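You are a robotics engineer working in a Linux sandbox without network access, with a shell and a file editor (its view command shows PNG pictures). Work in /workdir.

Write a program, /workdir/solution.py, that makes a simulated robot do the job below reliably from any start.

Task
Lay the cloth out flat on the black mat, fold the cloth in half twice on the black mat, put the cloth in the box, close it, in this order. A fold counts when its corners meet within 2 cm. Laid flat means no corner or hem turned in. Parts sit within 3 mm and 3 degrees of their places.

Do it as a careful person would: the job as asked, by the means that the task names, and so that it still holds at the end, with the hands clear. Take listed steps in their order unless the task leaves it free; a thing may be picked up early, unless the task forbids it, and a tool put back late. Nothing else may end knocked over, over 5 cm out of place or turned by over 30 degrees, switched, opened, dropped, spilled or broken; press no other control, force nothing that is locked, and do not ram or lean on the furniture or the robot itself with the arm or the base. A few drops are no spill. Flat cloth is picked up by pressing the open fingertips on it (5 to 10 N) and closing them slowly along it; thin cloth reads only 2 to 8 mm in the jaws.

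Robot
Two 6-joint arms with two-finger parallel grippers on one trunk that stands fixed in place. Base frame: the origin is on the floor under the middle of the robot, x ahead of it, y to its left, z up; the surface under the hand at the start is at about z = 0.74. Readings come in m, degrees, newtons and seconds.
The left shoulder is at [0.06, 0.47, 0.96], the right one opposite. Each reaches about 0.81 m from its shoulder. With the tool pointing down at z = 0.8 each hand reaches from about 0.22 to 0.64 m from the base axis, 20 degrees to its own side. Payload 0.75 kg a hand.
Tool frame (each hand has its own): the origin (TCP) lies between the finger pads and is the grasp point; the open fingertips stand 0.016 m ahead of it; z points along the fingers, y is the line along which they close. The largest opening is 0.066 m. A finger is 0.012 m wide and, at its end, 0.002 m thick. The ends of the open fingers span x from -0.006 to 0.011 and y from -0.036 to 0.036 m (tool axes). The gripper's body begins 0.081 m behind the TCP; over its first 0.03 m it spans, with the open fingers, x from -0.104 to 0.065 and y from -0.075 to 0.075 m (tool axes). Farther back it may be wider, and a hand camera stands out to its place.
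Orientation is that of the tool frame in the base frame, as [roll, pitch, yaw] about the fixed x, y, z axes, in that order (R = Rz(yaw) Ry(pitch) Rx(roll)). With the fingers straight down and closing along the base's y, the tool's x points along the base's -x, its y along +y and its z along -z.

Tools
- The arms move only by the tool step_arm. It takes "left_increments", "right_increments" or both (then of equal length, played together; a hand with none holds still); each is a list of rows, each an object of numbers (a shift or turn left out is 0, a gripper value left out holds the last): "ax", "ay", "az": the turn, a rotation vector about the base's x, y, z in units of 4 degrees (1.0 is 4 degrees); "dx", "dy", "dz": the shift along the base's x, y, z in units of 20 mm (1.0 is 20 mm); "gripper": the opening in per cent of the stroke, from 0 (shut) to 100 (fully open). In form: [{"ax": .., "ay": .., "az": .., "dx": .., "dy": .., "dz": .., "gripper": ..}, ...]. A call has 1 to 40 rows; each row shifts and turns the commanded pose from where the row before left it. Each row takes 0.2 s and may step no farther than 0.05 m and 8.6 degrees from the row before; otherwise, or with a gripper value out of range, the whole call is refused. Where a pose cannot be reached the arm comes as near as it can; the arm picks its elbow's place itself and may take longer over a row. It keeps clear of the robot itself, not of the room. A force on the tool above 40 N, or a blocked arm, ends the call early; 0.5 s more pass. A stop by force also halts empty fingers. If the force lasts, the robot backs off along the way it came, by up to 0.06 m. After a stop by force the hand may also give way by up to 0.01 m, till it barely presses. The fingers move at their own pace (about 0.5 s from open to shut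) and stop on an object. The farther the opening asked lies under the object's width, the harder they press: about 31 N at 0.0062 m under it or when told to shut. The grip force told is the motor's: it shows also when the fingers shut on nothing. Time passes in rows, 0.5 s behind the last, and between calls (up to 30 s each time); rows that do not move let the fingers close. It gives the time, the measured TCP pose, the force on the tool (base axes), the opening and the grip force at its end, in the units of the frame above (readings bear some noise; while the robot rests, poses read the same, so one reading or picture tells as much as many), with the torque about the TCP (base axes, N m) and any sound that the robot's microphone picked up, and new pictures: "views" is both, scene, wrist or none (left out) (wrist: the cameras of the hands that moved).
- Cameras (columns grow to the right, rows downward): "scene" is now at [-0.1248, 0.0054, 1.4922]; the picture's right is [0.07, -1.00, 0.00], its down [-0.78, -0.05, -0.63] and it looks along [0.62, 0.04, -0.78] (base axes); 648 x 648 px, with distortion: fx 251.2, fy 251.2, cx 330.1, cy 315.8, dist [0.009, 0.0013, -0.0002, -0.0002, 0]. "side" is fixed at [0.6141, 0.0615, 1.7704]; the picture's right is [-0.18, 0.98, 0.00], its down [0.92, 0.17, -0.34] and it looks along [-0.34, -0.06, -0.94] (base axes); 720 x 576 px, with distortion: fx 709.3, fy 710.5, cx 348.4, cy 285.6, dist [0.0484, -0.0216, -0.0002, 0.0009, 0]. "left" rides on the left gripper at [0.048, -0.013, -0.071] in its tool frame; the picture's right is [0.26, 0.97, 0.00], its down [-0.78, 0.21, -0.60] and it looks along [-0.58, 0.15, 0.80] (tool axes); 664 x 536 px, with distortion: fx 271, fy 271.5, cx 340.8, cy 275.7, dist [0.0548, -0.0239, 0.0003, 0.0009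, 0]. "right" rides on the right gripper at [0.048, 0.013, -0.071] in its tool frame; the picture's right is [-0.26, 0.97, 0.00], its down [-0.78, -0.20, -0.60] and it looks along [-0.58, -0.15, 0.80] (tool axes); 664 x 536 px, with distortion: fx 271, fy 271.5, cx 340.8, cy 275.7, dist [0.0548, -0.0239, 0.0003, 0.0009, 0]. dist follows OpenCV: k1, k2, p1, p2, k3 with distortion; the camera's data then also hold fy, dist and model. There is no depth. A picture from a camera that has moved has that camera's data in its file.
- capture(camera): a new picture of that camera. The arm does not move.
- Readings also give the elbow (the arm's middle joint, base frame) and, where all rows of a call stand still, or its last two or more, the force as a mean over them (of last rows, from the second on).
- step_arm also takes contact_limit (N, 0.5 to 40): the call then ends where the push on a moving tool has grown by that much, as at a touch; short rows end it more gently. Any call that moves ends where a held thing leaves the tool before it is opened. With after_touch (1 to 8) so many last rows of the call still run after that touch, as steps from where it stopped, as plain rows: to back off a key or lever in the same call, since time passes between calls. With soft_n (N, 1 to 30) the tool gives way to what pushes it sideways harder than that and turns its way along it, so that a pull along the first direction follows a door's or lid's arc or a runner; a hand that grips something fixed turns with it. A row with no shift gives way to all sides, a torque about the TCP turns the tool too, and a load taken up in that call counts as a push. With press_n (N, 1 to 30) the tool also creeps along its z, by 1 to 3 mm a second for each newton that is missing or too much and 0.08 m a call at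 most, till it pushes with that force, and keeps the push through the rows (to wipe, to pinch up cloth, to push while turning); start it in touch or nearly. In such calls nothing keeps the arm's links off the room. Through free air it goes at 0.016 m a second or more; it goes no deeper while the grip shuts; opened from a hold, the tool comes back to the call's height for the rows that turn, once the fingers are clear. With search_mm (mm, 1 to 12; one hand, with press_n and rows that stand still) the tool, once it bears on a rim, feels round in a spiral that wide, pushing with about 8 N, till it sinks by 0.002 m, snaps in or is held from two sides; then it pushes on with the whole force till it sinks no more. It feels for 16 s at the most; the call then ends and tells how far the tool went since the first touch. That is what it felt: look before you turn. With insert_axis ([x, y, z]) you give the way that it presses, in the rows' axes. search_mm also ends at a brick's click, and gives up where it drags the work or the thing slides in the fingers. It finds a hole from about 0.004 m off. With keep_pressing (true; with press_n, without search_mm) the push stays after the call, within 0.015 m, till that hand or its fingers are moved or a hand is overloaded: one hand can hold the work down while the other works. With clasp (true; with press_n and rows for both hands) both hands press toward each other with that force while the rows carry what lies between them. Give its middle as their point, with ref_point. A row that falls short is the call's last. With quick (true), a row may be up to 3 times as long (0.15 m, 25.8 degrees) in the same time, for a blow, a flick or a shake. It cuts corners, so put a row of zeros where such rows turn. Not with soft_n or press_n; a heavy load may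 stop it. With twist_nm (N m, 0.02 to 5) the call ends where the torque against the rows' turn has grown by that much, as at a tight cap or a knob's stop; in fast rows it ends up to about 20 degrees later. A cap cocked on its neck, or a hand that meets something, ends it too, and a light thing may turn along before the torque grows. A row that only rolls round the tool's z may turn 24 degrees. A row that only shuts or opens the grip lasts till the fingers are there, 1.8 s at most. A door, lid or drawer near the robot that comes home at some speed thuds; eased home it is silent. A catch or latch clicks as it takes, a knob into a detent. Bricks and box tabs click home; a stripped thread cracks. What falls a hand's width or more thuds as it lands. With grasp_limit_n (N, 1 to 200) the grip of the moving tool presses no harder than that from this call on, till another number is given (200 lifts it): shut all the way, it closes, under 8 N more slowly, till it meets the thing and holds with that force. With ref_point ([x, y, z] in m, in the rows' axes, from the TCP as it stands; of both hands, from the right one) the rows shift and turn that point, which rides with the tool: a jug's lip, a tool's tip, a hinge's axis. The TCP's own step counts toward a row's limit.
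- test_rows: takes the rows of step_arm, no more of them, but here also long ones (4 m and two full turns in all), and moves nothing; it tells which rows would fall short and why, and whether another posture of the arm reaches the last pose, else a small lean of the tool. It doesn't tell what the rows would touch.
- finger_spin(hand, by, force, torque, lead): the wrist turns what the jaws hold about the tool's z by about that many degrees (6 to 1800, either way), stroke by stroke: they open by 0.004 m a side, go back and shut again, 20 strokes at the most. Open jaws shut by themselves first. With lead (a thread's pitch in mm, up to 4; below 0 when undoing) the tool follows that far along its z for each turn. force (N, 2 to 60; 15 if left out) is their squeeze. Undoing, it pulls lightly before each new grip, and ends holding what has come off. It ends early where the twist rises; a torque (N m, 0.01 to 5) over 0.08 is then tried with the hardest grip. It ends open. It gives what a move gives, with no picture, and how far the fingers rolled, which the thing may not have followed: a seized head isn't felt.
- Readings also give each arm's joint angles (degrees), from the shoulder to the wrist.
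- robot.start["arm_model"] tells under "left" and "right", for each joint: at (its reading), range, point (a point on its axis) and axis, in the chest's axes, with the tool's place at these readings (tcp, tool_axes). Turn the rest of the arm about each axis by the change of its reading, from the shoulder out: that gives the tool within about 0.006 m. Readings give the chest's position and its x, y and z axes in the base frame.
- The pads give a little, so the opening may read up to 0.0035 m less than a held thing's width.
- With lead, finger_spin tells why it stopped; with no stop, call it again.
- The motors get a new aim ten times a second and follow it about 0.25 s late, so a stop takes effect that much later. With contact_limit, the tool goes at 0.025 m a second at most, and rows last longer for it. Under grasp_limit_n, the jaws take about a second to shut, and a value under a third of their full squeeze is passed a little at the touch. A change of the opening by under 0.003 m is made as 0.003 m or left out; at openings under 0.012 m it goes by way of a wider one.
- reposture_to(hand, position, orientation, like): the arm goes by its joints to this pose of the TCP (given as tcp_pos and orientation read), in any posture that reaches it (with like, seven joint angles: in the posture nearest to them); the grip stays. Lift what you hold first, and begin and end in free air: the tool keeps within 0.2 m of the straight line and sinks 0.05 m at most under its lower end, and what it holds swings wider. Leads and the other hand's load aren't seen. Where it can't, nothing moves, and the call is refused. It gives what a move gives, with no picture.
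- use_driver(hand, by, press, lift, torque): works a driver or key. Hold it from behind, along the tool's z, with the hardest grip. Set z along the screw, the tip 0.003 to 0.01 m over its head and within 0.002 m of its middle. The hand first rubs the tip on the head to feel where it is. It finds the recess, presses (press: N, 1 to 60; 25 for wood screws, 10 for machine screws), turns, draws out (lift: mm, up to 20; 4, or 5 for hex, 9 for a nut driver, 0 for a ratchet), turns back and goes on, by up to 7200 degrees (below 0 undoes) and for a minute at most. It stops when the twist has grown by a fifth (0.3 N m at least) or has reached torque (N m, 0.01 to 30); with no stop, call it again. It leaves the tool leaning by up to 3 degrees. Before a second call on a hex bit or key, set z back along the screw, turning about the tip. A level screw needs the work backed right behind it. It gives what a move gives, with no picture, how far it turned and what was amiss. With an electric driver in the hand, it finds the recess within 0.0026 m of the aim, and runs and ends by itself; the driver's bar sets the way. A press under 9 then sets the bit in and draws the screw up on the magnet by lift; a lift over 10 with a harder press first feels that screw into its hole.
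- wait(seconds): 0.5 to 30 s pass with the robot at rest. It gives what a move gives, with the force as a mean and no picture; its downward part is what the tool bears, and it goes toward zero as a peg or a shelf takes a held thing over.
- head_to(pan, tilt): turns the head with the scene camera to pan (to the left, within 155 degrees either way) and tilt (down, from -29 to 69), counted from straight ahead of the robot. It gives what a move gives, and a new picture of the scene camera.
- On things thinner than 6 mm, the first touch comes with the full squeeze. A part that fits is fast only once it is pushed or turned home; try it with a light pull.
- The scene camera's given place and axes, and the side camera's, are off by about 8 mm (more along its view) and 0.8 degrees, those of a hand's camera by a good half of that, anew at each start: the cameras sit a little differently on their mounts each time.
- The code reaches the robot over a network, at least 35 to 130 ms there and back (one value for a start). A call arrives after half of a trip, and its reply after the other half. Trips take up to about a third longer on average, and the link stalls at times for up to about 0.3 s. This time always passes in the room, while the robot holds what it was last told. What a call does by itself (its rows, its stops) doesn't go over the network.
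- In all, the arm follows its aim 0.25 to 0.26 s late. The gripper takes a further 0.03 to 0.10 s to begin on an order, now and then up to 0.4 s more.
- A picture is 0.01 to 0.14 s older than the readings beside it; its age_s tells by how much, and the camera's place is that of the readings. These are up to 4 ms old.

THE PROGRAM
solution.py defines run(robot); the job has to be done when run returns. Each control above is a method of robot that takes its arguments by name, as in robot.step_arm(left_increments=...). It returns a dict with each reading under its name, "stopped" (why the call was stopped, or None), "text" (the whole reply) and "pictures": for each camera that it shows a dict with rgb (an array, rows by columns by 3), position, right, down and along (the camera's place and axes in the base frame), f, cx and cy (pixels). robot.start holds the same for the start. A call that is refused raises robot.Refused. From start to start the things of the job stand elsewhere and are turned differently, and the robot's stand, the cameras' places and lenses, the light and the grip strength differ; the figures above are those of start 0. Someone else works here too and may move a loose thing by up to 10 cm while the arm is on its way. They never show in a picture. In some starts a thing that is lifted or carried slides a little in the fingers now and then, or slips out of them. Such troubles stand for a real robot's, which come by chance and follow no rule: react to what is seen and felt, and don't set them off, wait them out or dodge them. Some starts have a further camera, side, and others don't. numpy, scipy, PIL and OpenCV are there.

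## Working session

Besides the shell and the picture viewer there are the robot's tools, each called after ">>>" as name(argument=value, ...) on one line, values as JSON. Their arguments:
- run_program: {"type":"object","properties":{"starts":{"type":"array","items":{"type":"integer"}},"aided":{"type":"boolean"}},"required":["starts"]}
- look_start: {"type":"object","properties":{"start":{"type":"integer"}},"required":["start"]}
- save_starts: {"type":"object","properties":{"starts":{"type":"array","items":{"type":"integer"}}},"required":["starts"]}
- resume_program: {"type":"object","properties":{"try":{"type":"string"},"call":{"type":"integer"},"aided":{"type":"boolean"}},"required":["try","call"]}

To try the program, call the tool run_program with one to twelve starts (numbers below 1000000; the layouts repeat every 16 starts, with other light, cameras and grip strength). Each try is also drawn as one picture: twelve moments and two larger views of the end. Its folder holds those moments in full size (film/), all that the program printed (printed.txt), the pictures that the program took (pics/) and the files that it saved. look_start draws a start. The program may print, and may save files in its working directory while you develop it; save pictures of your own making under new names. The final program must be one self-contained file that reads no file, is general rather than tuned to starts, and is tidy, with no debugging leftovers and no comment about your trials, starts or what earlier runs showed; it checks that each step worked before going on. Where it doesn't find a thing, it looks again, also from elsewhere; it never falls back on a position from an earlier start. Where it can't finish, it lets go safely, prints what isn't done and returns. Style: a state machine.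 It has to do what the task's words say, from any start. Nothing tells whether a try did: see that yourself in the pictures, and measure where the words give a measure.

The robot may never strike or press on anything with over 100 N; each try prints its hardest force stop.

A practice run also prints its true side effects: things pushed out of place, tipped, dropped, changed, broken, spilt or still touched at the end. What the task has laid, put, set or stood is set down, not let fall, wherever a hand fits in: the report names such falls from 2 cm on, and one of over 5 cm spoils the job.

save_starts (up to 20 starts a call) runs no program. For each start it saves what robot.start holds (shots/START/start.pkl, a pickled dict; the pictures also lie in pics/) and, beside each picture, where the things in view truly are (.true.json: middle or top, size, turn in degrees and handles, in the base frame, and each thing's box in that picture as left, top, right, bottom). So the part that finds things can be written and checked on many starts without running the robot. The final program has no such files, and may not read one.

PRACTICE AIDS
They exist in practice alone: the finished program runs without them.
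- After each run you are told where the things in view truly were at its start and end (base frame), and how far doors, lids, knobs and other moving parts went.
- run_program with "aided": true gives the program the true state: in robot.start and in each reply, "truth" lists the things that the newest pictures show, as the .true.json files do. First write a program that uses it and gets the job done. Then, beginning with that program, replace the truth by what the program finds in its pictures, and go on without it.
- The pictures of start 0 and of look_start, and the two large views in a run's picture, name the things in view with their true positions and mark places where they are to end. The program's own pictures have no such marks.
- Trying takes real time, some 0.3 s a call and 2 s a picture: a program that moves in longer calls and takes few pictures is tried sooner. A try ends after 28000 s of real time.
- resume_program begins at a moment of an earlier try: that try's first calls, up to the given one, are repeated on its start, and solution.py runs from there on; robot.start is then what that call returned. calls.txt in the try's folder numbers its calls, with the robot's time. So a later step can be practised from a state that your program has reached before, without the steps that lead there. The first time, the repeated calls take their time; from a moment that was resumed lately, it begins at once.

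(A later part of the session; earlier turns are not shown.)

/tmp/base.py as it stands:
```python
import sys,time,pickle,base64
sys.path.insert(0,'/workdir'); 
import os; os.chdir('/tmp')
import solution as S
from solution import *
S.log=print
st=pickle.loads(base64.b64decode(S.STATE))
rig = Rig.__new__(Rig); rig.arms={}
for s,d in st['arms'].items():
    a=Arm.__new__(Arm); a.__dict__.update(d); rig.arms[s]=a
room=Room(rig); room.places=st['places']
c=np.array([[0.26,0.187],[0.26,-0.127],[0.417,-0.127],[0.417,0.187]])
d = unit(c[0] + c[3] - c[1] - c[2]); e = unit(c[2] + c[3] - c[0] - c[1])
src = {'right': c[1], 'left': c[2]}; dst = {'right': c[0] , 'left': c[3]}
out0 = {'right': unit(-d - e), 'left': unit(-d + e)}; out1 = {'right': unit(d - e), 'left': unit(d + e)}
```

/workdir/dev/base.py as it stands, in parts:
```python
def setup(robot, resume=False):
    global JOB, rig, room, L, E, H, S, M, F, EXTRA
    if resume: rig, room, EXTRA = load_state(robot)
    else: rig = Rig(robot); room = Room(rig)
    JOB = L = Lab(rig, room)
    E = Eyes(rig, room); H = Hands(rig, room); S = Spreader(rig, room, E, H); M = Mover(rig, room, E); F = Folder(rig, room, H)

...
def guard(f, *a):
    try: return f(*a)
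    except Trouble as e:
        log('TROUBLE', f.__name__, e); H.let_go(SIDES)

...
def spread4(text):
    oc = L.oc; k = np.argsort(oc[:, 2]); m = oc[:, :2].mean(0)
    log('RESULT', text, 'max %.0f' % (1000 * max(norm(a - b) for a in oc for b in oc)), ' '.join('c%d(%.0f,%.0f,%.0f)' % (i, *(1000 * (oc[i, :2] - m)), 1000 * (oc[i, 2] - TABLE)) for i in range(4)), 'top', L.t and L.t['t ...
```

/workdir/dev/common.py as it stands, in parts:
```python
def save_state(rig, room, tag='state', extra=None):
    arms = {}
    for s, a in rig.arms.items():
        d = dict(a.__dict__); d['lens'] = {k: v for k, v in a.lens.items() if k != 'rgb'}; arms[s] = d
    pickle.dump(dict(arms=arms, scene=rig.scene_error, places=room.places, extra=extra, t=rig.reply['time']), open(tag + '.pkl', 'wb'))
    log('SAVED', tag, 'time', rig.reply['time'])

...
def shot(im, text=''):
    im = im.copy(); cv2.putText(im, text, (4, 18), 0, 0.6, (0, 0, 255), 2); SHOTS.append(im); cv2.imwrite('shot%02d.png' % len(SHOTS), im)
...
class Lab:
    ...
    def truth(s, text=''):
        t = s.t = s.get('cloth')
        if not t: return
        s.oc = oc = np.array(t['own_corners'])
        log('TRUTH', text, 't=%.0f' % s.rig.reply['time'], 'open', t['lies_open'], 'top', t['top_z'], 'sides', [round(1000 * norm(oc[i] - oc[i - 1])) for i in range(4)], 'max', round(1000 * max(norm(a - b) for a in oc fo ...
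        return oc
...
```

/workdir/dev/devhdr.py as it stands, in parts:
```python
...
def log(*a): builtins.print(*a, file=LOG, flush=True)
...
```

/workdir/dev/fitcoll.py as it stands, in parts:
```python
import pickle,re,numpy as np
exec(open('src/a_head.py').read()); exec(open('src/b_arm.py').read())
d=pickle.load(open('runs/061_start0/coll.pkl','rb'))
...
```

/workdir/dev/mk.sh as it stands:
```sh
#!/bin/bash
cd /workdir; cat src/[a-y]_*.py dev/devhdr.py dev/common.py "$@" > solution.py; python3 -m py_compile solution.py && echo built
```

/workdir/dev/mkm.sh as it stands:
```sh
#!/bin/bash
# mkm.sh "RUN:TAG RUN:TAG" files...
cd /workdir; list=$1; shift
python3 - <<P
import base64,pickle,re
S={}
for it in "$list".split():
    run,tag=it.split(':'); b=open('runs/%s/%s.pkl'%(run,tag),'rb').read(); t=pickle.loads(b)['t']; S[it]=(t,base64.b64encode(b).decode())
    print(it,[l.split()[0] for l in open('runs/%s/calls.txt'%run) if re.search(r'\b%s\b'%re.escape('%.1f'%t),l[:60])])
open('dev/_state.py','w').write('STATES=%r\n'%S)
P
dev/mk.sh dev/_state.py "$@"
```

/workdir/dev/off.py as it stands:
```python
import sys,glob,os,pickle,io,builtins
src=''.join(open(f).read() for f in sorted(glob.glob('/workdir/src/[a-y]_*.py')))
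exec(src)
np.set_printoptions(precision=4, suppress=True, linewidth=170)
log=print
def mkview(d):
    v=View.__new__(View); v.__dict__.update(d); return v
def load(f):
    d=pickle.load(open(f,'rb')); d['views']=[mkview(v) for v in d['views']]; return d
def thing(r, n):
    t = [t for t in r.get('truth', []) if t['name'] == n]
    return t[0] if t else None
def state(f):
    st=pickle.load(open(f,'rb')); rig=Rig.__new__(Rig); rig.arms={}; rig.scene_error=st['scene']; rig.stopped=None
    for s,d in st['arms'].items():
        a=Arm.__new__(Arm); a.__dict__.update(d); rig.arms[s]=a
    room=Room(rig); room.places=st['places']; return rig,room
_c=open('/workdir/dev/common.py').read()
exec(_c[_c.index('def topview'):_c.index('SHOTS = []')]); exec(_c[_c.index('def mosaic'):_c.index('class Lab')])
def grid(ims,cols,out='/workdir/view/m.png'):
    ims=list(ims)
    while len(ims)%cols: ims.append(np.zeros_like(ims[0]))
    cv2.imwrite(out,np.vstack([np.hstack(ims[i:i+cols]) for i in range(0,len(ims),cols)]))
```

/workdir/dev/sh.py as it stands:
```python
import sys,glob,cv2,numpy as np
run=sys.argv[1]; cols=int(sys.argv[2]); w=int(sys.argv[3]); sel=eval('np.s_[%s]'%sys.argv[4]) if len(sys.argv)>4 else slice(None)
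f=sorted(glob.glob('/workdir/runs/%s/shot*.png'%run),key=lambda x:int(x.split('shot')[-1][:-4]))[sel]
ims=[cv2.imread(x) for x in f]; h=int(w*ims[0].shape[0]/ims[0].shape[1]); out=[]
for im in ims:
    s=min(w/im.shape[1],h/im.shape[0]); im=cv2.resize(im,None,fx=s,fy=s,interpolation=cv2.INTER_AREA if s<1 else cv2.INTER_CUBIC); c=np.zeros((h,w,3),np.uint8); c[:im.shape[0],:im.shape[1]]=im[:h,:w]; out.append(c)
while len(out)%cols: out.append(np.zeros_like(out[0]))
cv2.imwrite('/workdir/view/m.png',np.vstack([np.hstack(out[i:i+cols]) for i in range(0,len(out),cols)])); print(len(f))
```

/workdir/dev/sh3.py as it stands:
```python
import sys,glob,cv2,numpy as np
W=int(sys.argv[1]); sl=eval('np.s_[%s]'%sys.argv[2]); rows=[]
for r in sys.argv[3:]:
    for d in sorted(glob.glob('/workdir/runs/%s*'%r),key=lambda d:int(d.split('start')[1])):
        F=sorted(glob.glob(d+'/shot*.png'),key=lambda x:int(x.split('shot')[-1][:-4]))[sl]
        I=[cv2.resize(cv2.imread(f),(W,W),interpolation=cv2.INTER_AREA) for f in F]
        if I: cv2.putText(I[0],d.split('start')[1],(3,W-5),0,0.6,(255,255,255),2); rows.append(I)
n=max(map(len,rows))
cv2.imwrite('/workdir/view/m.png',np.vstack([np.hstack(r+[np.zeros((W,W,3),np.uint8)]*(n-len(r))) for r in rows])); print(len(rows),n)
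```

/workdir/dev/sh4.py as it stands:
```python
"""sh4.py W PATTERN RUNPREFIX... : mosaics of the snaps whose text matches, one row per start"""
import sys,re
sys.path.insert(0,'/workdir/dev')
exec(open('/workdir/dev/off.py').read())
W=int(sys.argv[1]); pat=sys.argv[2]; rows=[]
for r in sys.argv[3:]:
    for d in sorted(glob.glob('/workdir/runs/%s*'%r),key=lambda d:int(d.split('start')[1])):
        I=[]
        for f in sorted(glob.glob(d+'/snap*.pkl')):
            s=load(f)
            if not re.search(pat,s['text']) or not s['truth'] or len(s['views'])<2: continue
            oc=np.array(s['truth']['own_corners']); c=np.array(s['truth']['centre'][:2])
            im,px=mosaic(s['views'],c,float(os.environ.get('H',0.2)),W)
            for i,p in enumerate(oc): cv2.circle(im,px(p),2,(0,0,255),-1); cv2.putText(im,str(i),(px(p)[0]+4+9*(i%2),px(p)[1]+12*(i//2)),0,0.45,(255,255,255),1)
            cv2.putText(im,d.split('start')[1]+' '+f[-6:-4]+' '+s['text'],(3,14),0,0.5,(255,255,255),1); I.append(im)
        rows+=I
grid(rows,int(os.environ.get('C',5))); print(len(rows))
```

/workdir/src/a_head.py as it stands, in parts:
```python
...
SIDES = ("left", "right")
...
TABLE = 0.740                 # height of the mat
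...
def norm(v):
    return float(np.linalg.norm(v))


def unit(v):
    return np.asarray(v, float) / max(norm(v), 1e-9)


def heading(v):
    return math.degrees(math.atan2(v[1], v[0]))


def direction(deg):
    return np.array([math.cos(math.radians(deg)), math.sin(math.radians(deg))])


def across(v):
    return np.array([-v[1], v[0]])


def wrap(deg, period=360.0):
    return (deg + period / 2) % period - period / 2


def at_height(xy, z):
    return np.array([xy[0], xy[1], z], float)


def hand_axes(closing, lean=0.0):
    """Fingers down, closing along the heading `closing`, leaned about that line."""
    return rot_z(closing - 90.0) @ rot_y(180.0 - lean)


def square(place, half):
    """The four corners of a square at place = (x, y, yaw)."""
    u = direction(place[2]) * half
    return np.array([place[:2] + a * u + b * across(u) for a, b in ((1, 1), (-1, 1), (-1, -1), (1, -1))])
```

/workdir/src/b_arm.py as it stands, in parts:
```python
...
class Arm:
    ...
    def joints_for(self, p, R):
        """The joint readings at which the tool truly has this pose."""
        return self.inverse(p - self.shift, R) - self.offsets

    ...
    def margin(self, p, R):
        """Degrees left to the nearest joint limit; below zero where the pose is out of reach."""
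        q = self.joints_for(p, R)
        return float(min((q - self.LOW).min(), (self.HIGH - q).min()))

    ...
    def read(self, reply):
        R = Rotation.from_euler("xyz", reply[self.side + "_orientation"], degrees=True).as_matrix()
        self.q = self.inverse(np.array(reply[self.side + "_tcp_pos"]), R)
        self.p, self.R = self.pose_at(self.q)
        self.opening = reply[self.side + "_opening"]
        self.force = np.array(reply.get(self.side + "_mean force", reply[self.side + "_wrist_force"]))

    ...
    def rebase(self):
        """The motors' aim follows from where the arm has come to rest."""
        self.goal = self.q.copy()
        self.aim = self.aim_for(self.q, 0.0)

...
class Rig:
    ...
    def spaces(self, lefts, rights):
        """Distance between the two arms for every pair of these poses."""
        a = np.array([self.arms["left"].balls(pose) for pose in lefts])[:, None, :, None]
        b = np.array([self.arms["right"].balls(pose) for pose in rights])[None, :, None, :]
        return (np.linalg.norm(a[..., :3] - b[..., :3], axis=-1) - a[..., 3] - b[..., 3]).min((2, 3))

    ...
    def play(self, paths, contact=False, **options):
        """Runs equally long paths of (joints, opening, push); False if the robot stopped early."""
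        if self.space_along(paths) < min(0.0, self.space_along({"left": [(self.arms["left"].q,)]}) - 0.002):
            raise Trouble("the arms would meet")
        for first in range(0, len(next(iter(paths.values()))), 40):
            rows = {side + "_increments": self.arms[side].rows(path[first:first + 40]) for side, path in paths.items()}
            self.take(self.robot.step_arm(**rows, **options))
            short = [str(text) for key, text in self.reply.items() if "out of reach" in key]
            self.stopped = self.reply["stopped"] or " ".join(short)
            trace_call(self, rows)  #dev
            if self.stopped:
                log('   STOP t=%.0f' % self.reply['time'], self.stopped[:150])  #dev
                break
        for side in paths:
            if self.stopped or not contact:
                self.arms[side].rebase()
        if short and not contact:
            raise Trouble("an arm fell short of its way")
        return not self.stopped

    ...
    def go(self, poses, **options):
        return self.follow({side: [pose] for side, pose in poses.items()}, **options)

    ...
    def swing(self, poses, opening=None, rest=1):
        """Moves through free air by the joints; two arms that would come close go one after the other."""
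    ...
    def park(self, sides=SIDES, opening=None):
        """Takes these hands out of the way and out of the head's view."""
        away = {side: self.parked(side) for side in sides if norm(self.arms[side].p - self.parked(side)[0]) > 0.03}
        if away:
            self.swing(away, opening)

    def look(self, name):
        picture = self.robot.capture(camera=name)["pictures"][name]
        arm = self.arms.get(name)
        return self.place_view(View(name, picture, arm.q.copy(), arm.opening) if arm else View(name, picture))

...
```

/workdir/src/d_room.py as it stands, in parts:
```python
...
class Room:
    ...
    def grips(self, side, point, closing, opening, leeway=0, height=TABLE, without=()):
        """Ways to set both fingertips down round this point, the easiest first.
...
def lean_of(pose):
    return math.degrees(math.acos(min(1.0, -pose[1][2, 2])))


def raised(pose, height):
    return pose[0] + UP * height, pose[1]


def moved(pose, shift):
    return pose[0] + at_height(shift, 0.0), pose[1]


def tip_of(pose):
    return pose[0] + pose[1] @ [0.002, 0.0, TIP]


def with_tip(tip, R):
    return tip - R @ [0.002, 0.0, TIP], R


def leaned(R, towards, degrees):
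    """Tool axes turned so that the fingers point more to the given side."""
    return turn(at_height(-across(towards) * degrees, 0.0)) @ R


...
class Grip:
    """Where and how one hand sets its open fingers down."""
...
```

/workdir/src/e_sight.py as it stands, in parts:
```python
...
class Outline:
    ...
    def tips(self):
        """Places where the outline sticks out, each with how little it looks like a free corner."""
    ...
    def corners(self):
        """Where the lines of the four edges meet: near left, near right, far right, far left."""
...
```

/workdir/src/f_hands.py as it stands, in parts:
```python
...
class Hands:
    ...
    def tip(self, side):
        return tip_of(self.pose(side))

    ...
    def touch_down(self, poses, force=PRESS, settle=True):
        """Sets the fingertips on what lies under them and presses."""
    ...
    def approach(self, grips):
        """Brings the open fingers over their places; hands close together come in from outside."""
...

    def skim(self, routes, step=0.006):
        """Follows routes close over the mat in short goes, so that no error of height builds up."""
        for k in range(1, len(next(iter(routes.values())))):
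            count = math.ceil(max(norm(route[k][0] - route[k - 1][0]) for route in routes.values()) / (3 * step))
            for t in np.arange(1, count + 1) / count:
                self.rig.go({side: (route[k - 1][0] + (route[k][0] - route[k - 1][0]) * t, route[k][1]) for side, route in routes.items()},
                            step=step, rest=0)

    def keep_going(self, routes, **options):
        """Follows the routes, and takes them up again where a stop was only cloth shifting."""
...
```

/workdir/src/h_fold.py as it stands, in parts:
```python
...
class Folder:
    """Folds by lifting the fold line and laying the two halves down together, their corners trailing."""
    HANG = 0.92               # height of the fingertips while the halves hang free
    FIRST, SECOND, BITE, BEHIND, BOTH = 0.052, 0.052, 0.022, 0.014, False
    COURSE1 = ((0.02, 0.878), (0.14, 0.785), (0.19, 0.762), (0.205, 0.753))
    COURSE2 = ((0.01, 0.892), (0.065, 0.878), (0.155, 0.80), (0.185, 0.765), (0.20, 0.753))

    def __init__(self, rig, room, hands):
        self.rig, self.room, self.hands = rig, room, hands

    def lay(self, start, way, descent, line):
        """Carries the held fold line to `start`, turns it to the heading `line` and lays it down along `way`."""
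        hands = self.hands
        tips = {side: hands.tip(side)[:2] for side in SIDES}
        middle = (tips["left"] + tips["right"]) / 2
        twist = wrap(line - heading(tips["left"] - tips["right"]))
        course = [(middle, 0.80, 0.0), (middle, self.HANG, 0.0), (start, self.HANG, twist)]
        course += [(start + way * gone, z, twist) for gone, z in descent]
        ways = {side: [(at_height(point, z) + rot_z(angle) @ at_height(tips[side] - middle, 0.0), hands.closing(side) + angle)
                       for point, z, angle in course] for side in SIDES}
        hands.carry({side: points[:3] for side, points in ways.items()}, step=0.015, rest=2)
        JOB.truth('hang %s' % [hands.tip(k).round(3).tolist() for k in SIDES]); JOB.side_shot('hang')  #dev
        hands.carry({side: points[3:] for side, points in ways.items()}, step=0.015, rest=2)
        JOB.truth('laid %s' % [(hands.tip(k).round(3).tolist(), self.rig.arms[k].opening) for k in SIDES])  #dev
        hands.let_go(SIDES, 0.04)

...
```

```bash
cd /workdir; dev/res 064; python3 dev/sh3.py 380 0:5 064;  grep -A12 "touch_down" runs/064_start13/trace.txt | head -9 | cut -c1-230
```

```text
== runs/064_start13
SQUARE [313. 162. 304. 159.] skew 2 share 0.508 ragged 7 blunt [ 8. 12.  4.  5.]
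GRIPS2 [(1, 30), (91, 6)]
   STOP t=406 stopped in row 4 (left hand): the held thing left the tool; the commanded pose is now the measured one
  PINCH {'left': (0.0019, 30), 'right': (0.0019, 6)}
TRUTH held {'left': [0.3133, -0.0057, 0.7481], 'right': [0.4436, -0.0105, 0.7709]} t=418 open 0.46 top 0.777 sides [7, 307, 14, 287] max 307 [[0.292, 0.128, 0.741], [0.311, -0.178, 0.741], [0.305, -0.166, 0.743], [0.292, 0.121, 0.743]]
TRUTH hang [[0.3, 0.101, 0.92], [0.435, 0.101, 0.931]] t=424 open 0.14 top 0.934 sides [163, 49, 51, 79] max 163 [[0.412, 0.077, 0.741], [0.363, 0.071, 0.741], [0.322, 0.096, 0.759], [0.274, 0.12, 0.817]]
TRUTH laid [([0.302, -0.102, 0.756], 0.0019), ([0.432, -0.099, 0.75], 0.0019)] t=432 open 0.32 top 0.782 sides [169, 70, 62, 45] max 169 [[0.431, 0.09, 0.741], [0.363, 0.073, 0.741], [0.306, 0.049, 0.749], [0.281, 0.012, 0.741]]
SQUARE [144. 162. 227. 243.] skew 81 share 0.337 ragged 14 blunt [18.  6. 14. 47.]
RESULT fold2 max 169 c0(86,33,1) c1(17,18,1) c2(-40,-7,10) c3(-64,-44,1) top 0.777 open 0.33
1 5
399.5 3 follow<go<settle<touch_down<gather<pinch l [ 0.296 -0.008  0.76 ] o0.0300 f[ 2. -1.  2.] r [ 0.44  -0.022  0.753] o0.0522 f[-0.  0.  2.] 
400.5 2 follow<go<settle<touch_down<gather<pinch l [ 0.295 -0.01   0.759] o0.0300 f[-2.  5.  2.] r [ 0.439 -0.021  0.751] o0.0522 f[ 6. 10. -1.] 
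401.9 4 follow<go<touch_down<gather<pinch<twice l [ 0.295 -0.01   0.749] o0.0300 f[-1.  2.  3.] r [ 0.441 -0.02   0.749] o0.0522 f[2. 3. 2.] 
402.9 2 touch_down<gather<pinch<twice<guard l [ 0.295 -0.01   0.748] o0.0296 f[-1.  1. 11.] r [ 0.44  -0.023  0.744] o0.0522 f[ 3.  6. 11.] 
403.9 2 touch_down<gather<pinch<twice<guard l [ 0.295 -0.01   0.748] o0.0300 f[-0.  4. 13.] r [ 0.44  -0.023  0.744] o0.0518 f[ 3.  4. 14.] 
405.9 4 rub<gather<pinch<twice<guard l [ 0.29  -0.01   0.747] o0.0133 f[ 2. -3.  0.] stopped in row 4 (left hand): the held thing left the tool; the commanded pose is now the measured one
406.9 2 rub<gather<pinch<twice<guard l [ 0.292 -0.009  0.747] o0.0141 f[-14.  14.  27.] 
408.3 4 rub<gather<pinch<twice<guard l [ 0.307 -0.014  0.748] o0.0019 f[-12.   8.  23.] 
409.3 2 rub<gather<pinch<twice<guard l [ 0.311 -0.01   0.748] o0.0019 f[ -2. -11.   9.] 
```

View /workdir/view/m.png

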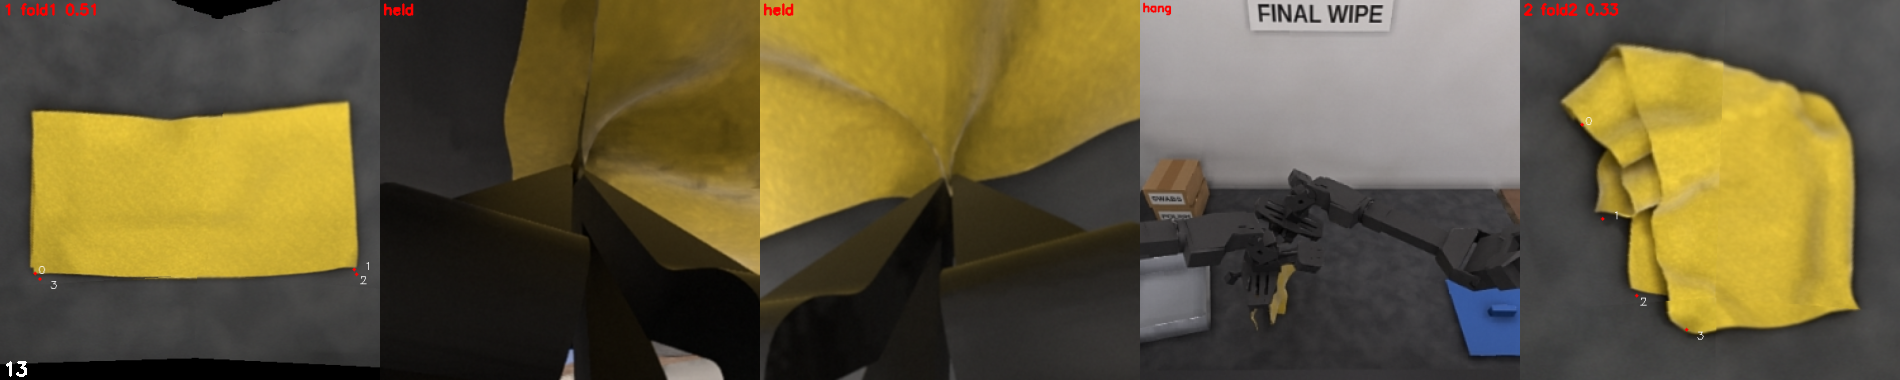

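```bash
cd /workdir; for r in 023 027 038 032 036 037 046 047; do for d in runs/${r}_*; do echo $d $(ls $d/shot*.png 2>/dev/null | wc -l) $(grep -h TRUTH $d/log.txt | tail -1 | cut -c1-200); done; done; python3 - <<'E'
import glob,cv2,numpy as np
rows=[]
for r in '023 027 038 032 036 037 046 047'.split():
    d=sorted(glob.glob('/workdir/runs/%s_*'%r))[0]
    f=sorted(glob.glob(d+'/shot*.png'))[-4:]
    ims=[cv2.resize(cv2.imread(x),(240,240),interpolation=cv2.INTER_AREA) for x in f]
    while len(ims)<4: ims.insert(0,np.zeros((240,240,3),np.uint8))
    cv2.putText(ims[0],r,(4,230),0,0.7,(255,255,255),2); rows.append(np.hstack(ims))
cv2.imwrite('/workdir/view/m.png',np.hstack([np.vstack(rows[:4]),np.vstack(rows[4:])]))
E
```

```text
runs/023_start7 5 TRUTH fold2 t=473 open 0.27 top 0.771 [[0.444, 0.036, 0.741], [0.43, 0.038, 0.741], [0.443, 0.001, 0.741], [0.456, 0.001, 0.747]] sides [0.037, 0.014, 0.039, 0.014]
runs/027_start7 8 TRUTH box t=577 open 0.24 top 0.79 [[0.542, 0.24, 0.745], [0.537, 0.23, 0.749], [0.448, 0.342, 0.751], [0.472, 0.324, 0.762]] sides [0.111, 0.012, 0.143, 0.032] max 0.143
runs/038_start7 5 TRUTH fold2 t=546 open 0.27 top 0.773 [[0.432, 0.032, 0.743], [0.427, 0.02, 0.746], [0.404, 0.051, 0.744], [0.431, 0.042, 0.742]] sides [0.01, 0.013, 0.039, 0.029] max 0.039
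runs/032_start7 9 TRUTH fold2 t=538 open 0.24 top 0.78 [[0.311, -0.074, 0.748], [0.326, -0.069, 0.755], [0.299, -0.113, 0.741], [0.31, -0.057, 0.741]] sides [0.018, 0.017, 0.053, 0.057] max 0.057
runs/036_start7 10 TRUTH fold2 t=555 open 0.27 top 0.77 [[0.427, 0.017, 0.744], [0.279, 0.093, 0.76], [0.26, 0.115, 0.745], [0.262, 0.113, 0.741]] sides [0.191, 0.167, 0.033, 0.005] max 0.194
runs/037_start7 8 TRUTH fold2 t=526 open 0.25 top 0.792 [[0.313, -0.244, 0.752], [0.315, -0.255, 0.774], [0.29, -0.24, 0.744], [0.294, -0.246, 0.741]] sides [0.022, 0.025, 0.042, 0.008] max 0.042
runs/046_start7 8 TRUTH T t=562 open 0.24 top 0.779 [[0.49, 0.111, 0.741], [0.486, 0.114, 0.741], [0.508, 0.102, 0.763], [0.453, -0.057, 0.754]] sides [0.173, 0.005, 0.033, 0.168] max 0.175
runs/047_start7 6 TRUTH T t=574 open 0.21 top 0.775 [[0.489, 0.111, 0.741], [0.486, 0.111, 0.741], [0.477, 0.103, 0.75], [0.458, -0.004, 0.748]] sides [0.119, 0.003, 0.015, 0.109] max 0.119
```

View /workdir/view/m.png

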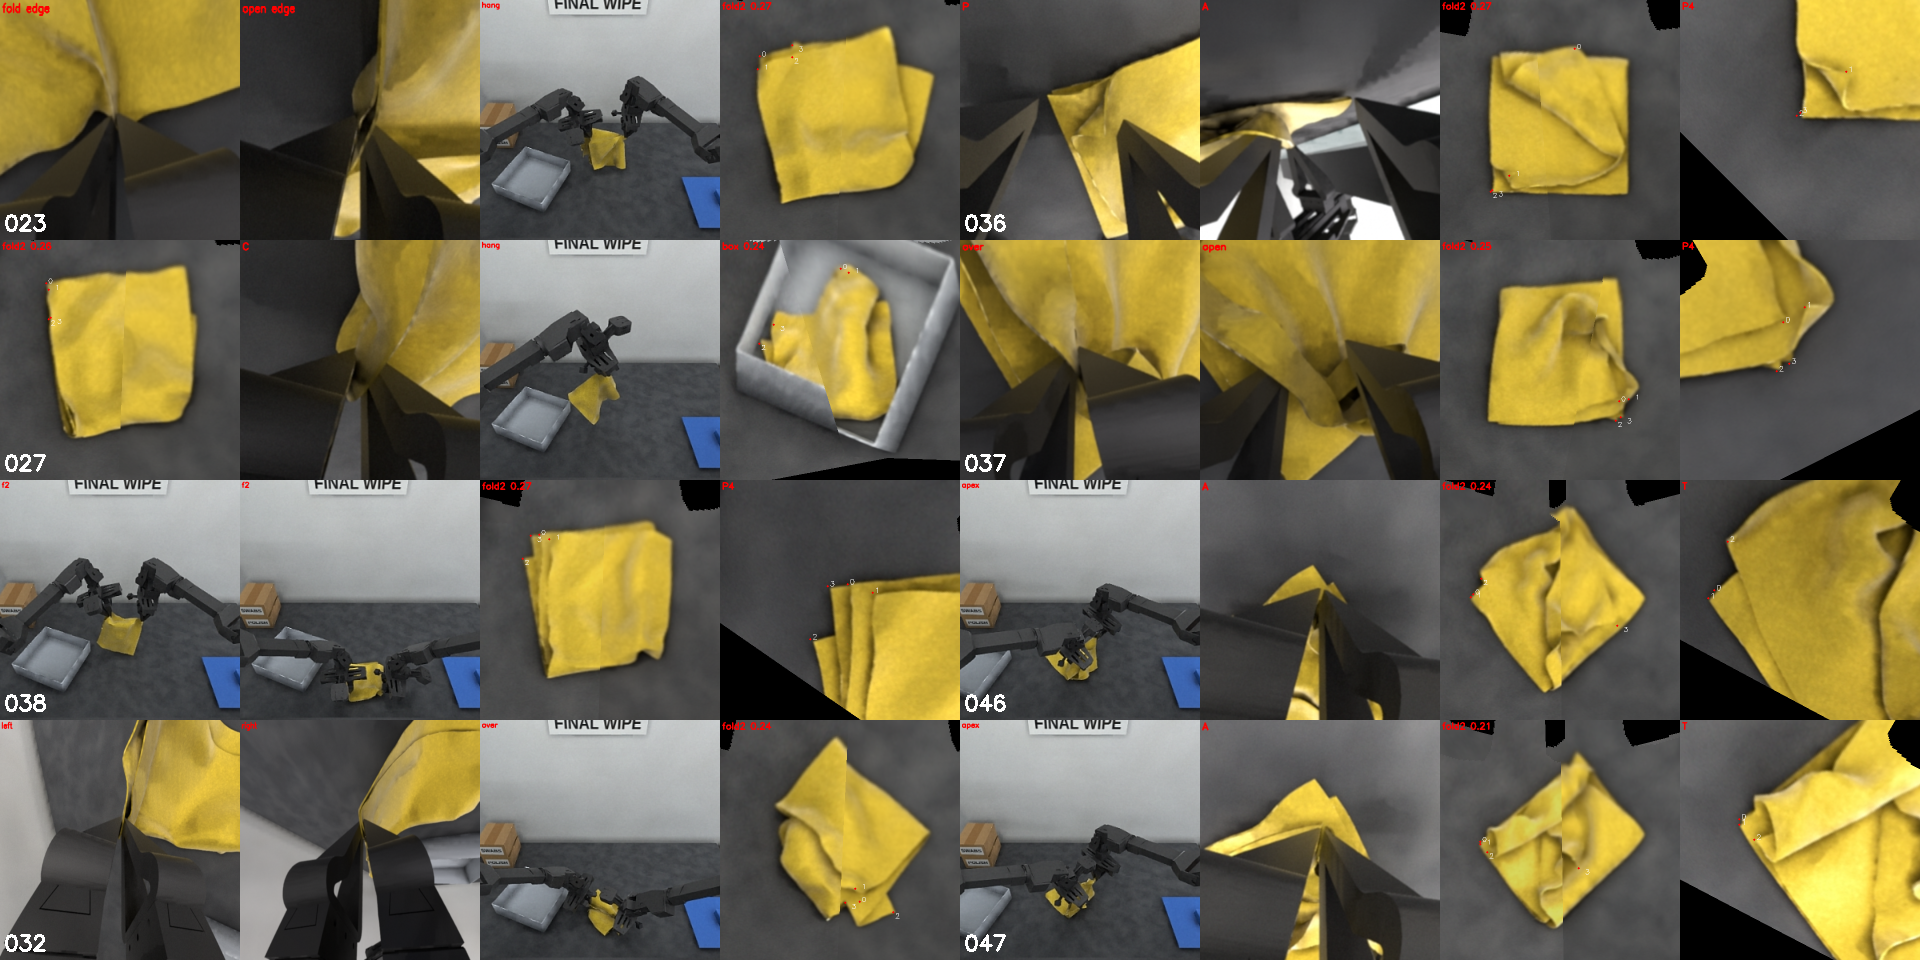

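```bash
cd /workdir; grep -H -E "TRUTH look.*fold2" runs/05[0-9]_*/log.txt | sed 's/runs.//; s/.log.txt:TRUTH look//' | cut -c1-230; C=6 H=0.16 python3 dev/sh4.py 300 'fold1|fold2' 059 058 057 056 | tail -1
```

```text
059_start0 13 fold2 t=595 open 0.28 top 0.781 sides [19, 62, 62, 27] max 81 [[0.314, 0.063, 0.741], [0.372, 0.042, 0.743], [0.32, 0.075, 0.741], [0.295, 0.066, 0.741]]
059_start10 10 fold2 t=466 open 0.27 top 0.772 sides [55, 45, 27, 38] max 71 [[0.273, 0.053, 0.747], [0.315, 0.038, 0.745], [0.337, 0.023, 0.741], [0.327, 0.058, 0.753]]
059_start5 10 fold2 t=539 open 0.28 top 0.775 sides [66, 59, 80, 51] max 85 [[0.327, 0.075, 0.748], [0.351, 0.021, 0.744], [0.301, 0.082, 0.754], [0.269, 0.043, 0.75]]
059_start9 12 fold2 t=522 open 0.26 top 0.779 sides [29, 34, 24, 52] max 58 [[0.307, 0.062, 0.746], [0.341, 0.06, 0.743], [0.365, 0.062, 0.741], [0.321, 0.037, 0.752]]
13
```

View /workdir/view/m.png

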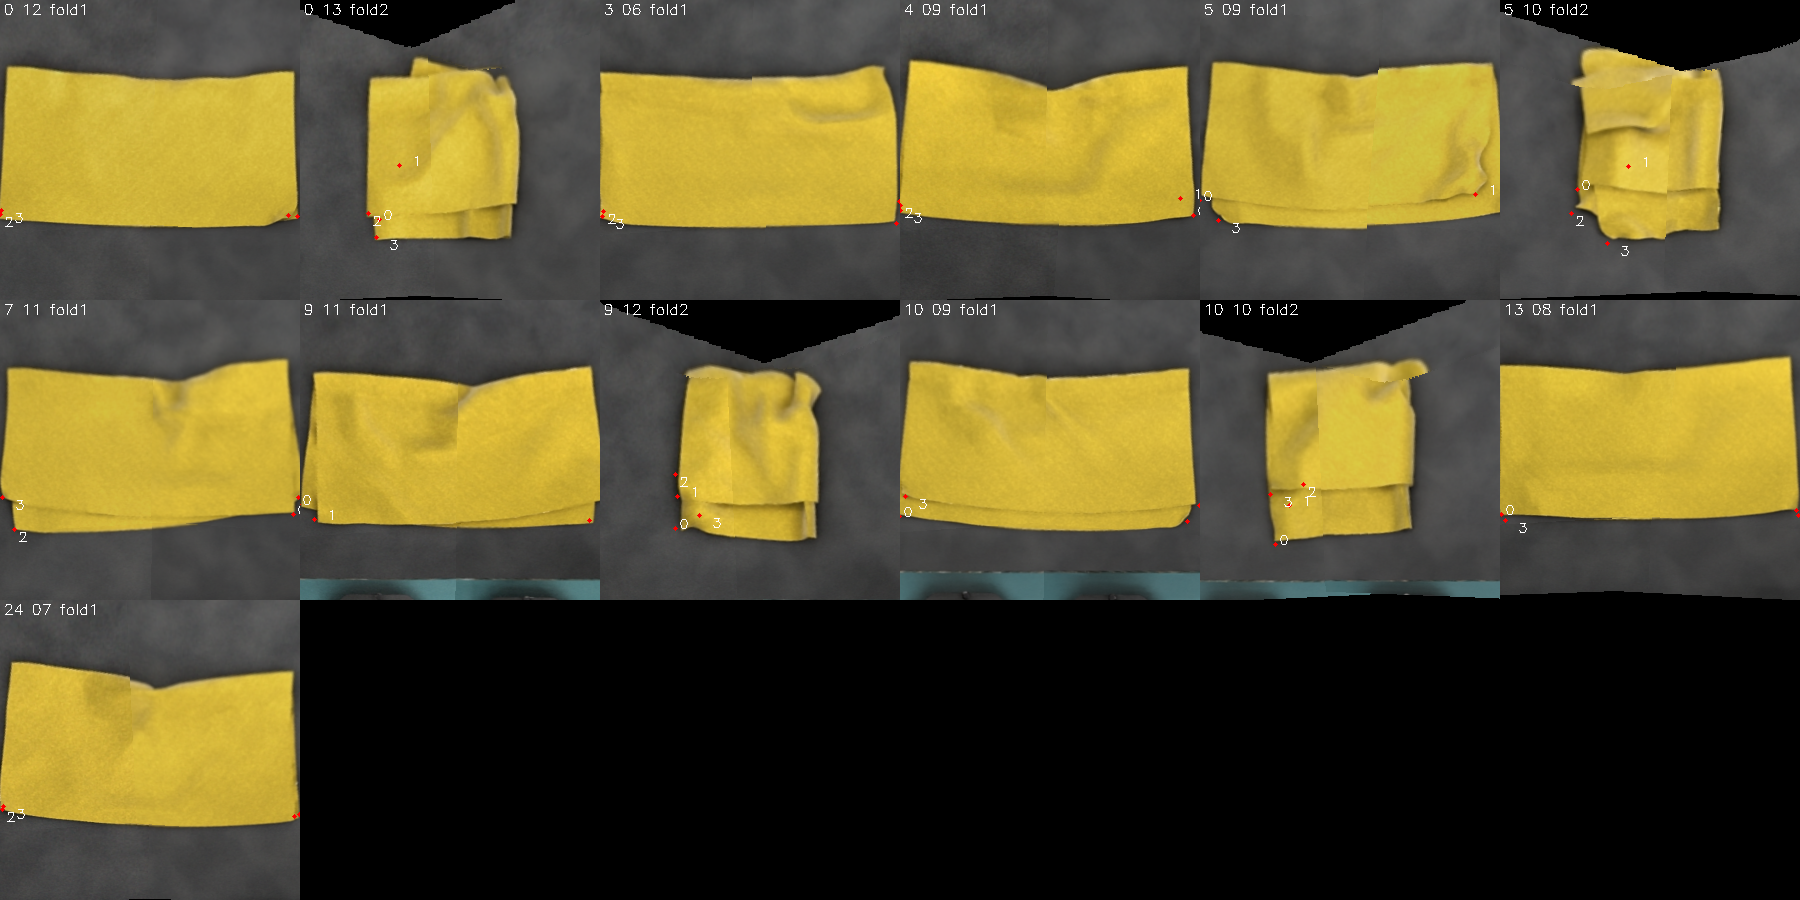

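```bash
cd /workdir; python3 - <<'E'
p='src/b_arm.py'; s=open(p).read()
s=s.replace('''        for side in paths:
            if self.stopped or not contact:
                self.arms[side].rebase()
''','''        for side in SIDES if self.stopped else () if contact else paths:
            self.arms[side].rebase()
''')
open(p,'w').write(s)
p='src/f_hands.py'; s=open(p).read()
s=s.replace('''    def skim(self''','''    def shove(self, shifts, force):
        """Draws the pressed fingertips along until they have truly gone this far."""
        starts = {side: self.pose(side) for side in shifts}
        aims = {side: np.zeros(2) for side in shifts}
        for _ in range(20):
            lacks = {side: shift - (self.arms[side].p - starts[side][0])[:2] for side, shift in shifts.items()}
            lacks = {side: lack for side, lack in lacks.items() if lack @ unit(shifts[side]) > 0.0012}
            if not lacks:
                break
            for side, lack in lacks.items():
                aims[side] = aims[side] + lack * min(1.0, 0.007 / norm(lack))
            self.rig.play({side: [(self.arms[side].joints_for(*moved(starts[side], aims[side])), None, force)] for side in lacks}, contact=True)

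    def rock(self, side, towards, degrees, force):
        """Leans the pressed fingers to point to the given side, so that they stand on their heels."""
        arm, (p, R) = self.arms[side], self.pose(side)
        heel = self.tip(side) - at_height(towards, 0.0) * 0.006
        turns = [leaned(np.eye(3), towards, degrees * t) for t in (0.2, 0.4, 0.6, 0.8, 1.0)]
        self.rig.play({side: [(arm.joints_for(heel + T @ (p - heel), T @ R), None, force) for T in turns]}, contact=True)

    def shut(self, sides):
        """Shuts the pressed fingers slowly."""
        self.rig.play({side: [(self.arms[side].goal, self.arms[side].opening * share, self.PRESS) for share in (0.8, 0.55, 0.3, 0.0)]
                       for side in sides}, contact=True)

    def skim(self''')
open(p,'w').write(s)
E
cat > dev/e40.py <<'E'
def wide(side, text):
    v = rig.look(side); shot(v.rgb[130:, 130:550, ::-1], text)

def twice(outline, square, OVERLAP=0.005, BACK=0.011, ROCK=22, W=0.052, STRETCH=0.004):
    hands = H
    along = unit(square.corners[0] + square.corners[3] - square.corners[1] - square.corners[2]); line = -across(along)
    depths = (outline.rim[np.abs((outline.rim - square.middle) @ along) < 0.03] - square.middle) @ line
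    hem, fold = (square.middle + line * np.median(part) for part in (depths[depths < 0], depths[depths > 0]))
    pose = with_tip(at_height(hem + line * (OVERLAP - 0.006), TABLE + 0.003), hand_axes(heading(along)))
    log('hem', hem, 'fold', fold, 'margin', rig.arms['left'].margin(*pose))
    rig.park(['right'])
    hands.approach([Grip('left', pose, None, W, 0)])
    hands.touch_down({'left': pose}, 5.0); log('down', (hands.tip('left')[:2] - hem) @ line, hands.tip('left')[2]); wide('left', 'down')
    hands.shove({'left': line * (BACK + (tip_of(pose) - hands.tip('left'))[:2] @ line)}, 5.0); hands.touch_down({'left': pose}, 5.0, settle=False)
    log('shoved', (hands.tip('left')[:2] - hem) @ line, hands.tip('left')[2]); wide('left', 'shoved'); L.truth('shoved')
    hands.rock('left', line, ROCK, 7.0); hands.touch_down({'left': pose}, 9.0, settle=False)
    log('rocked', (hands.tip('left')[:2] - hem) @ line, hands.tip('left')[2], lean_of(hands.pose('left'))); wide('left', 'rocked')
    rights = [g for g in room.grips('right', fold - line * 0.006, heading(along), W) if rig.spaces([hands.pose('left')], [raised(g.pose, z) for z in (0, 0.03, 0.06)]).min() > 0.012]
    right = rights[0]; log('right', right.closing, lean_of(right.pose))
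    rig.swing({'right': raised(moved(right.pose, -along * 0.08), 0.06)}, W, rest=0); rig.go({'right': raised(right.pose, 0.03)}, rest=0)
    hands.touch_down({'right': right.pose})
    hands.shut(SIDES); wide('left', 'shut')
    hands.keep_going({k: [raised(hands.pose(k), 0.025)] for k in SIDES}, step=0.01)
    log('PINCH', [rig.arms[k].opening for k in SIDES]); wide('left', 'held'); L.truth('held')
    F.STRETCH = STRETCH
    F.lay(np.array([(hem[0] + fold[0]) / 2, 0.10]), direction(-90.0), F.COURSE2, 180.0)
    return True

def run(robot):
    setup(robot, True)
    o, sq = look('fold1')
    if guard(twice, o, sq): o, sq = look('fold2'); spread4('fold2'); save_state(rig, room, 'f2')
E
python3 - <<'E'
p='/workdir/src/h_fold.py'; s=open(p).read()
s=s.replace("        twist = wrap(line - heading(tips","        tips = {side: tip + unit(tip - middle) * self.STRETCH / 2 for side, tip in tips.items()}\n        twist = wrap(line - heading(tips")
s=s.replace("    COURSE1 =","    STRETCH = 0.004\n    COURSE1 =")
open(p,'w').write(s)
E
dev/mkm.sh "059_start13:f1 059_start24:f1 059_start0:f1" dev/base.py dev/e40.py
```

```text
059_start13:f1 ['262', '263']
059_start24:f1 ['217']
059_start0:f1 ['360']
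built
```

>>> resume_program(try="059_start13", call=263, aided=true)

```text
start 13: the program crashed; ended at 408 s after 27 calls; force stops 0; side effects: wipe cloth is still touched; picture: runs/065_start13/film.png
truly, at the start (base frame, m): cloth middle [0.499, -0.037, 0.764], its own corners [[0.409, 0.034, 0.741], [0.478, -0.05, 0.741], [0.505, -0.149, 0.741], [0.538, 0.042, 0.741]], 21% lying open; black mat top [0.533, -0.02, 0.74], turned -90.0 degrees; box top [0.517, 0.269, 0.744], turned -167.0 degrees; cloth box middle [0.517, 0.269, 0.77], turned -167.0 degrees; box lid middle [0.633, -0.274, 0.759], turned 101.0 degrees
truly, at the end (base frame, m): cloth middle [0.363, -0.027, 0.743], its own corners [[0.292, 0.131, 0.741], [0.296, -0.183, 0.741], [0.292, -0.184, 0.742], [0.286, 0.123, 0.743]], 50% lying open; black mat top [0.533, -0.02, 0.74], turned -90.0 degrees; box top [0.401, 0.377, 0.744], turned -167.0 degrees; cloth box middle [0.401, 0.377, 0.77], turned -167.0 degrees; box lid middle [0.353, -0.469, 0.759], turned 89.0 degrees
Traceback (most recent call last):
  File "solution.py", line 1757, in run
    if guard(twice, o, sq): o, sq = look('fold2'); spread4('fold2'); save_state(rig, room, 'f2')
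       ~~~~~^^^^^^^^^^^^^^
  File "solution.py", line 1716, in guard
    try: return f(*a)
                ~^^^^
  File "solution.py", line 1744, in twice
    right = rights[0]; log('right', right.closing, lean_of(right.pose))
            ~~~~~~^^^
IndexError: list index out of range
```

```bash
cd /workdir; dev/res 065; python3 dev/sh.py 065_start13 4 460 1:9
```

```text
== runs/065_start13
SQUARE [313. 162. 303. 159.] skew 2 share 0.507 ragged 7 blunt [ 7. 12.  4.  5.]
hem [ 0.288  -0.0229] fold [ 0.4459 -0.0213] margin 9.586445071694783
down -0.0017145514284152795 0.744042664533491
shoved 0.0108146333750444 0.744629239168111
TRUTH shoved t=405 open 0.5 top 0.754 sides [10, 314, 4, 307] max 315 [[0.292, 0.131, 0.741], [0.296, -0.183, 0.741], [0.292, -0.184, 0.742], [0.286, 0.123, 0.743]]
rocked 0.009126074706491367 0.7444305422744196 19.243673483087935
3
```

View /workdir/view/m.png

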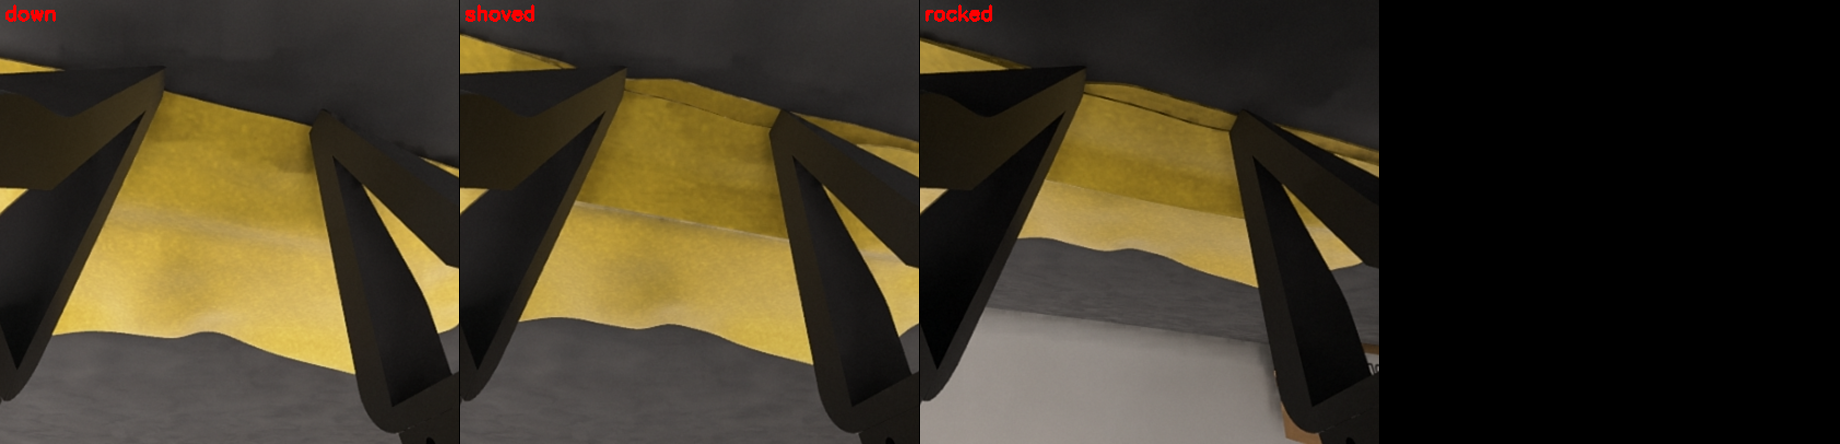

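```bash
cd /workdir; sed -i 's/BACK=0.011/BACK=0.015/; s/for z in (0, 0.03, 0.06)/for z in (0, 0.015)/; s/rig.swing({.right.: raised(moved(right.pose, -along \* 0.08), 0.06)}, W, rest=0); rig.go({.right.: raised(right.pose, 0.03)}, rest=0)/rig.swing({"right": raised(moved(right.pose, -along * 0.10), 0.06)}, W, rest=0); rig.follow({"right": [raised(moved(right.pose, -along * 0.07), 0.025), raised(right.pose, 0.02)]}, rest=0)/' dev/e40.py; dev/mkm.sh "059_start13:f1 059_start24:f1 059_start0:f1" dev/base.py dev/e40.py
```

```text
059_start13:f1 ['262', '263']
059_start24:f1 ['217']
059_start0:f1 ['360']
built
```

>>> resume_program(try="059_start13", call=263, aided=true)

```text
start 13: the program ran to its end; ended at 454 s after 55 calls; force stops 0; side effects: none; picture: runs/066_start13/film.png
truly, at the start (base frame, m): cloth middle [0.499, -0.037, 0.764], its own corners [[0.409, 0.034, 0.741], [0.478, -0.05, 0.741], [0.505, -0.149, 0.741], [0.538, 0.042, 0.741]], 21% lying open; black mat top [0.533, -0.02, 0.74], turned -90.0 degrees; box top [0.517, 0.269, 0.744], turned -167.0 degrees; cloth box middle [0.517, 0.269, 0.77], turned -167.0 degrees; box lid middle [0.633, -0.274, 0.759], turned 101.0 degrees
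truly, at the end (base frame, m): cloth middle [0.421, -0.013, 0.758], its own corners [[0.378, 0.047, 0.75], [0.44, 0.028, 0.741], [0.42, 0.026, 0.741], [0.412, 0.067, 0.747]], 19% lying open; black mat top [0.533, -0.02, 0.74], turned -90.0 degrees; box top [0.401, 0.377, 0.744], turned -167.0 degrees; cloth box middle [0.401, 0.377, 0.77], turned -167.0 degrees; box lid middle [0.353, -0.469, 0.759], turned 89.0 degrees
```

```bash
cd /workdir; dev/res 066; python3 dev/sh.py 066_start13 4 460 1:9
```

```text
== runs/066_start13
SQUARE [313. 163. 304. 159.] skew 5 share 0.508 ragged 7 blunt [ 7. 13.  5.  4.]
hem [ 0.288 -0.023] fold [ 0.4459 -0.0215] margin 9.558749722419194
down -0.00039474761120711425 0.7443660189050149
shoved 0.013720474065924998 0.7443642015427089
TRUTH shoved t=406 open 0.49 top 0.757 sides [11, 313, 3, 307] max 315 [[0.292, 0.13, 0.741], [0.296, -0.183, 0.741], [0.294, -0.185, 0.742], [0.285, 0.122, 0.743]]
rocked 0.012475323263915407 0.7443790191086008 19.579817537423992
right 90.53670124205374 6.000000000000026
   STOP t=423 stopped in row 4 (left hand): the held thing left the tool; the commanded pose is now the measured one
PINCH [0.0, 0.0019]
TRUTH held t=424 open 0.47 top 0.775 sides [10, 310, 5, 300] max 310 [[0.294, 0.13, 0.741], [0.302, -0.18, 0.741], [0.307, -0.18, 0.743], [0.296, 0.12, 0.743]]
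TRUTH hang [[0.294, 0.098, 0.917], [0.441, 0.099, 0.921]] t=431 open 0.13 top 0.93 sides [56, 66, 32, 64] max 80 [[0.383, 0.061, 0.746], [0.44, 0.028, 0.741], [0.411, 0.041, 0.741], [0.418, 0.105, 0.741]]
TRUTH laid [([0.293, -0.101, 0.758], 0.0), ([0.436, -0.099, 0.749], 0.0019)] t=439 open 0.19 top 0.783 sides [41, 66, 20, 40] max 66 [[0.377, 0.046, 0.749], [0.44, 0.028, 0.741], [0.42, 0.026, 0.741], [0.413, 0.065, 0.749]]
SQUARE [113. 121. 206. 168.] skew 6 share 0.199 ragged 15 blunt [21. 13. 21. 30.]
RESULT fold2 max 65 c0(-34,5,10) c1(28,-14,1) c2(8,-16,1) c3(-1,25,7) top 0.783 open 0.19
7
```

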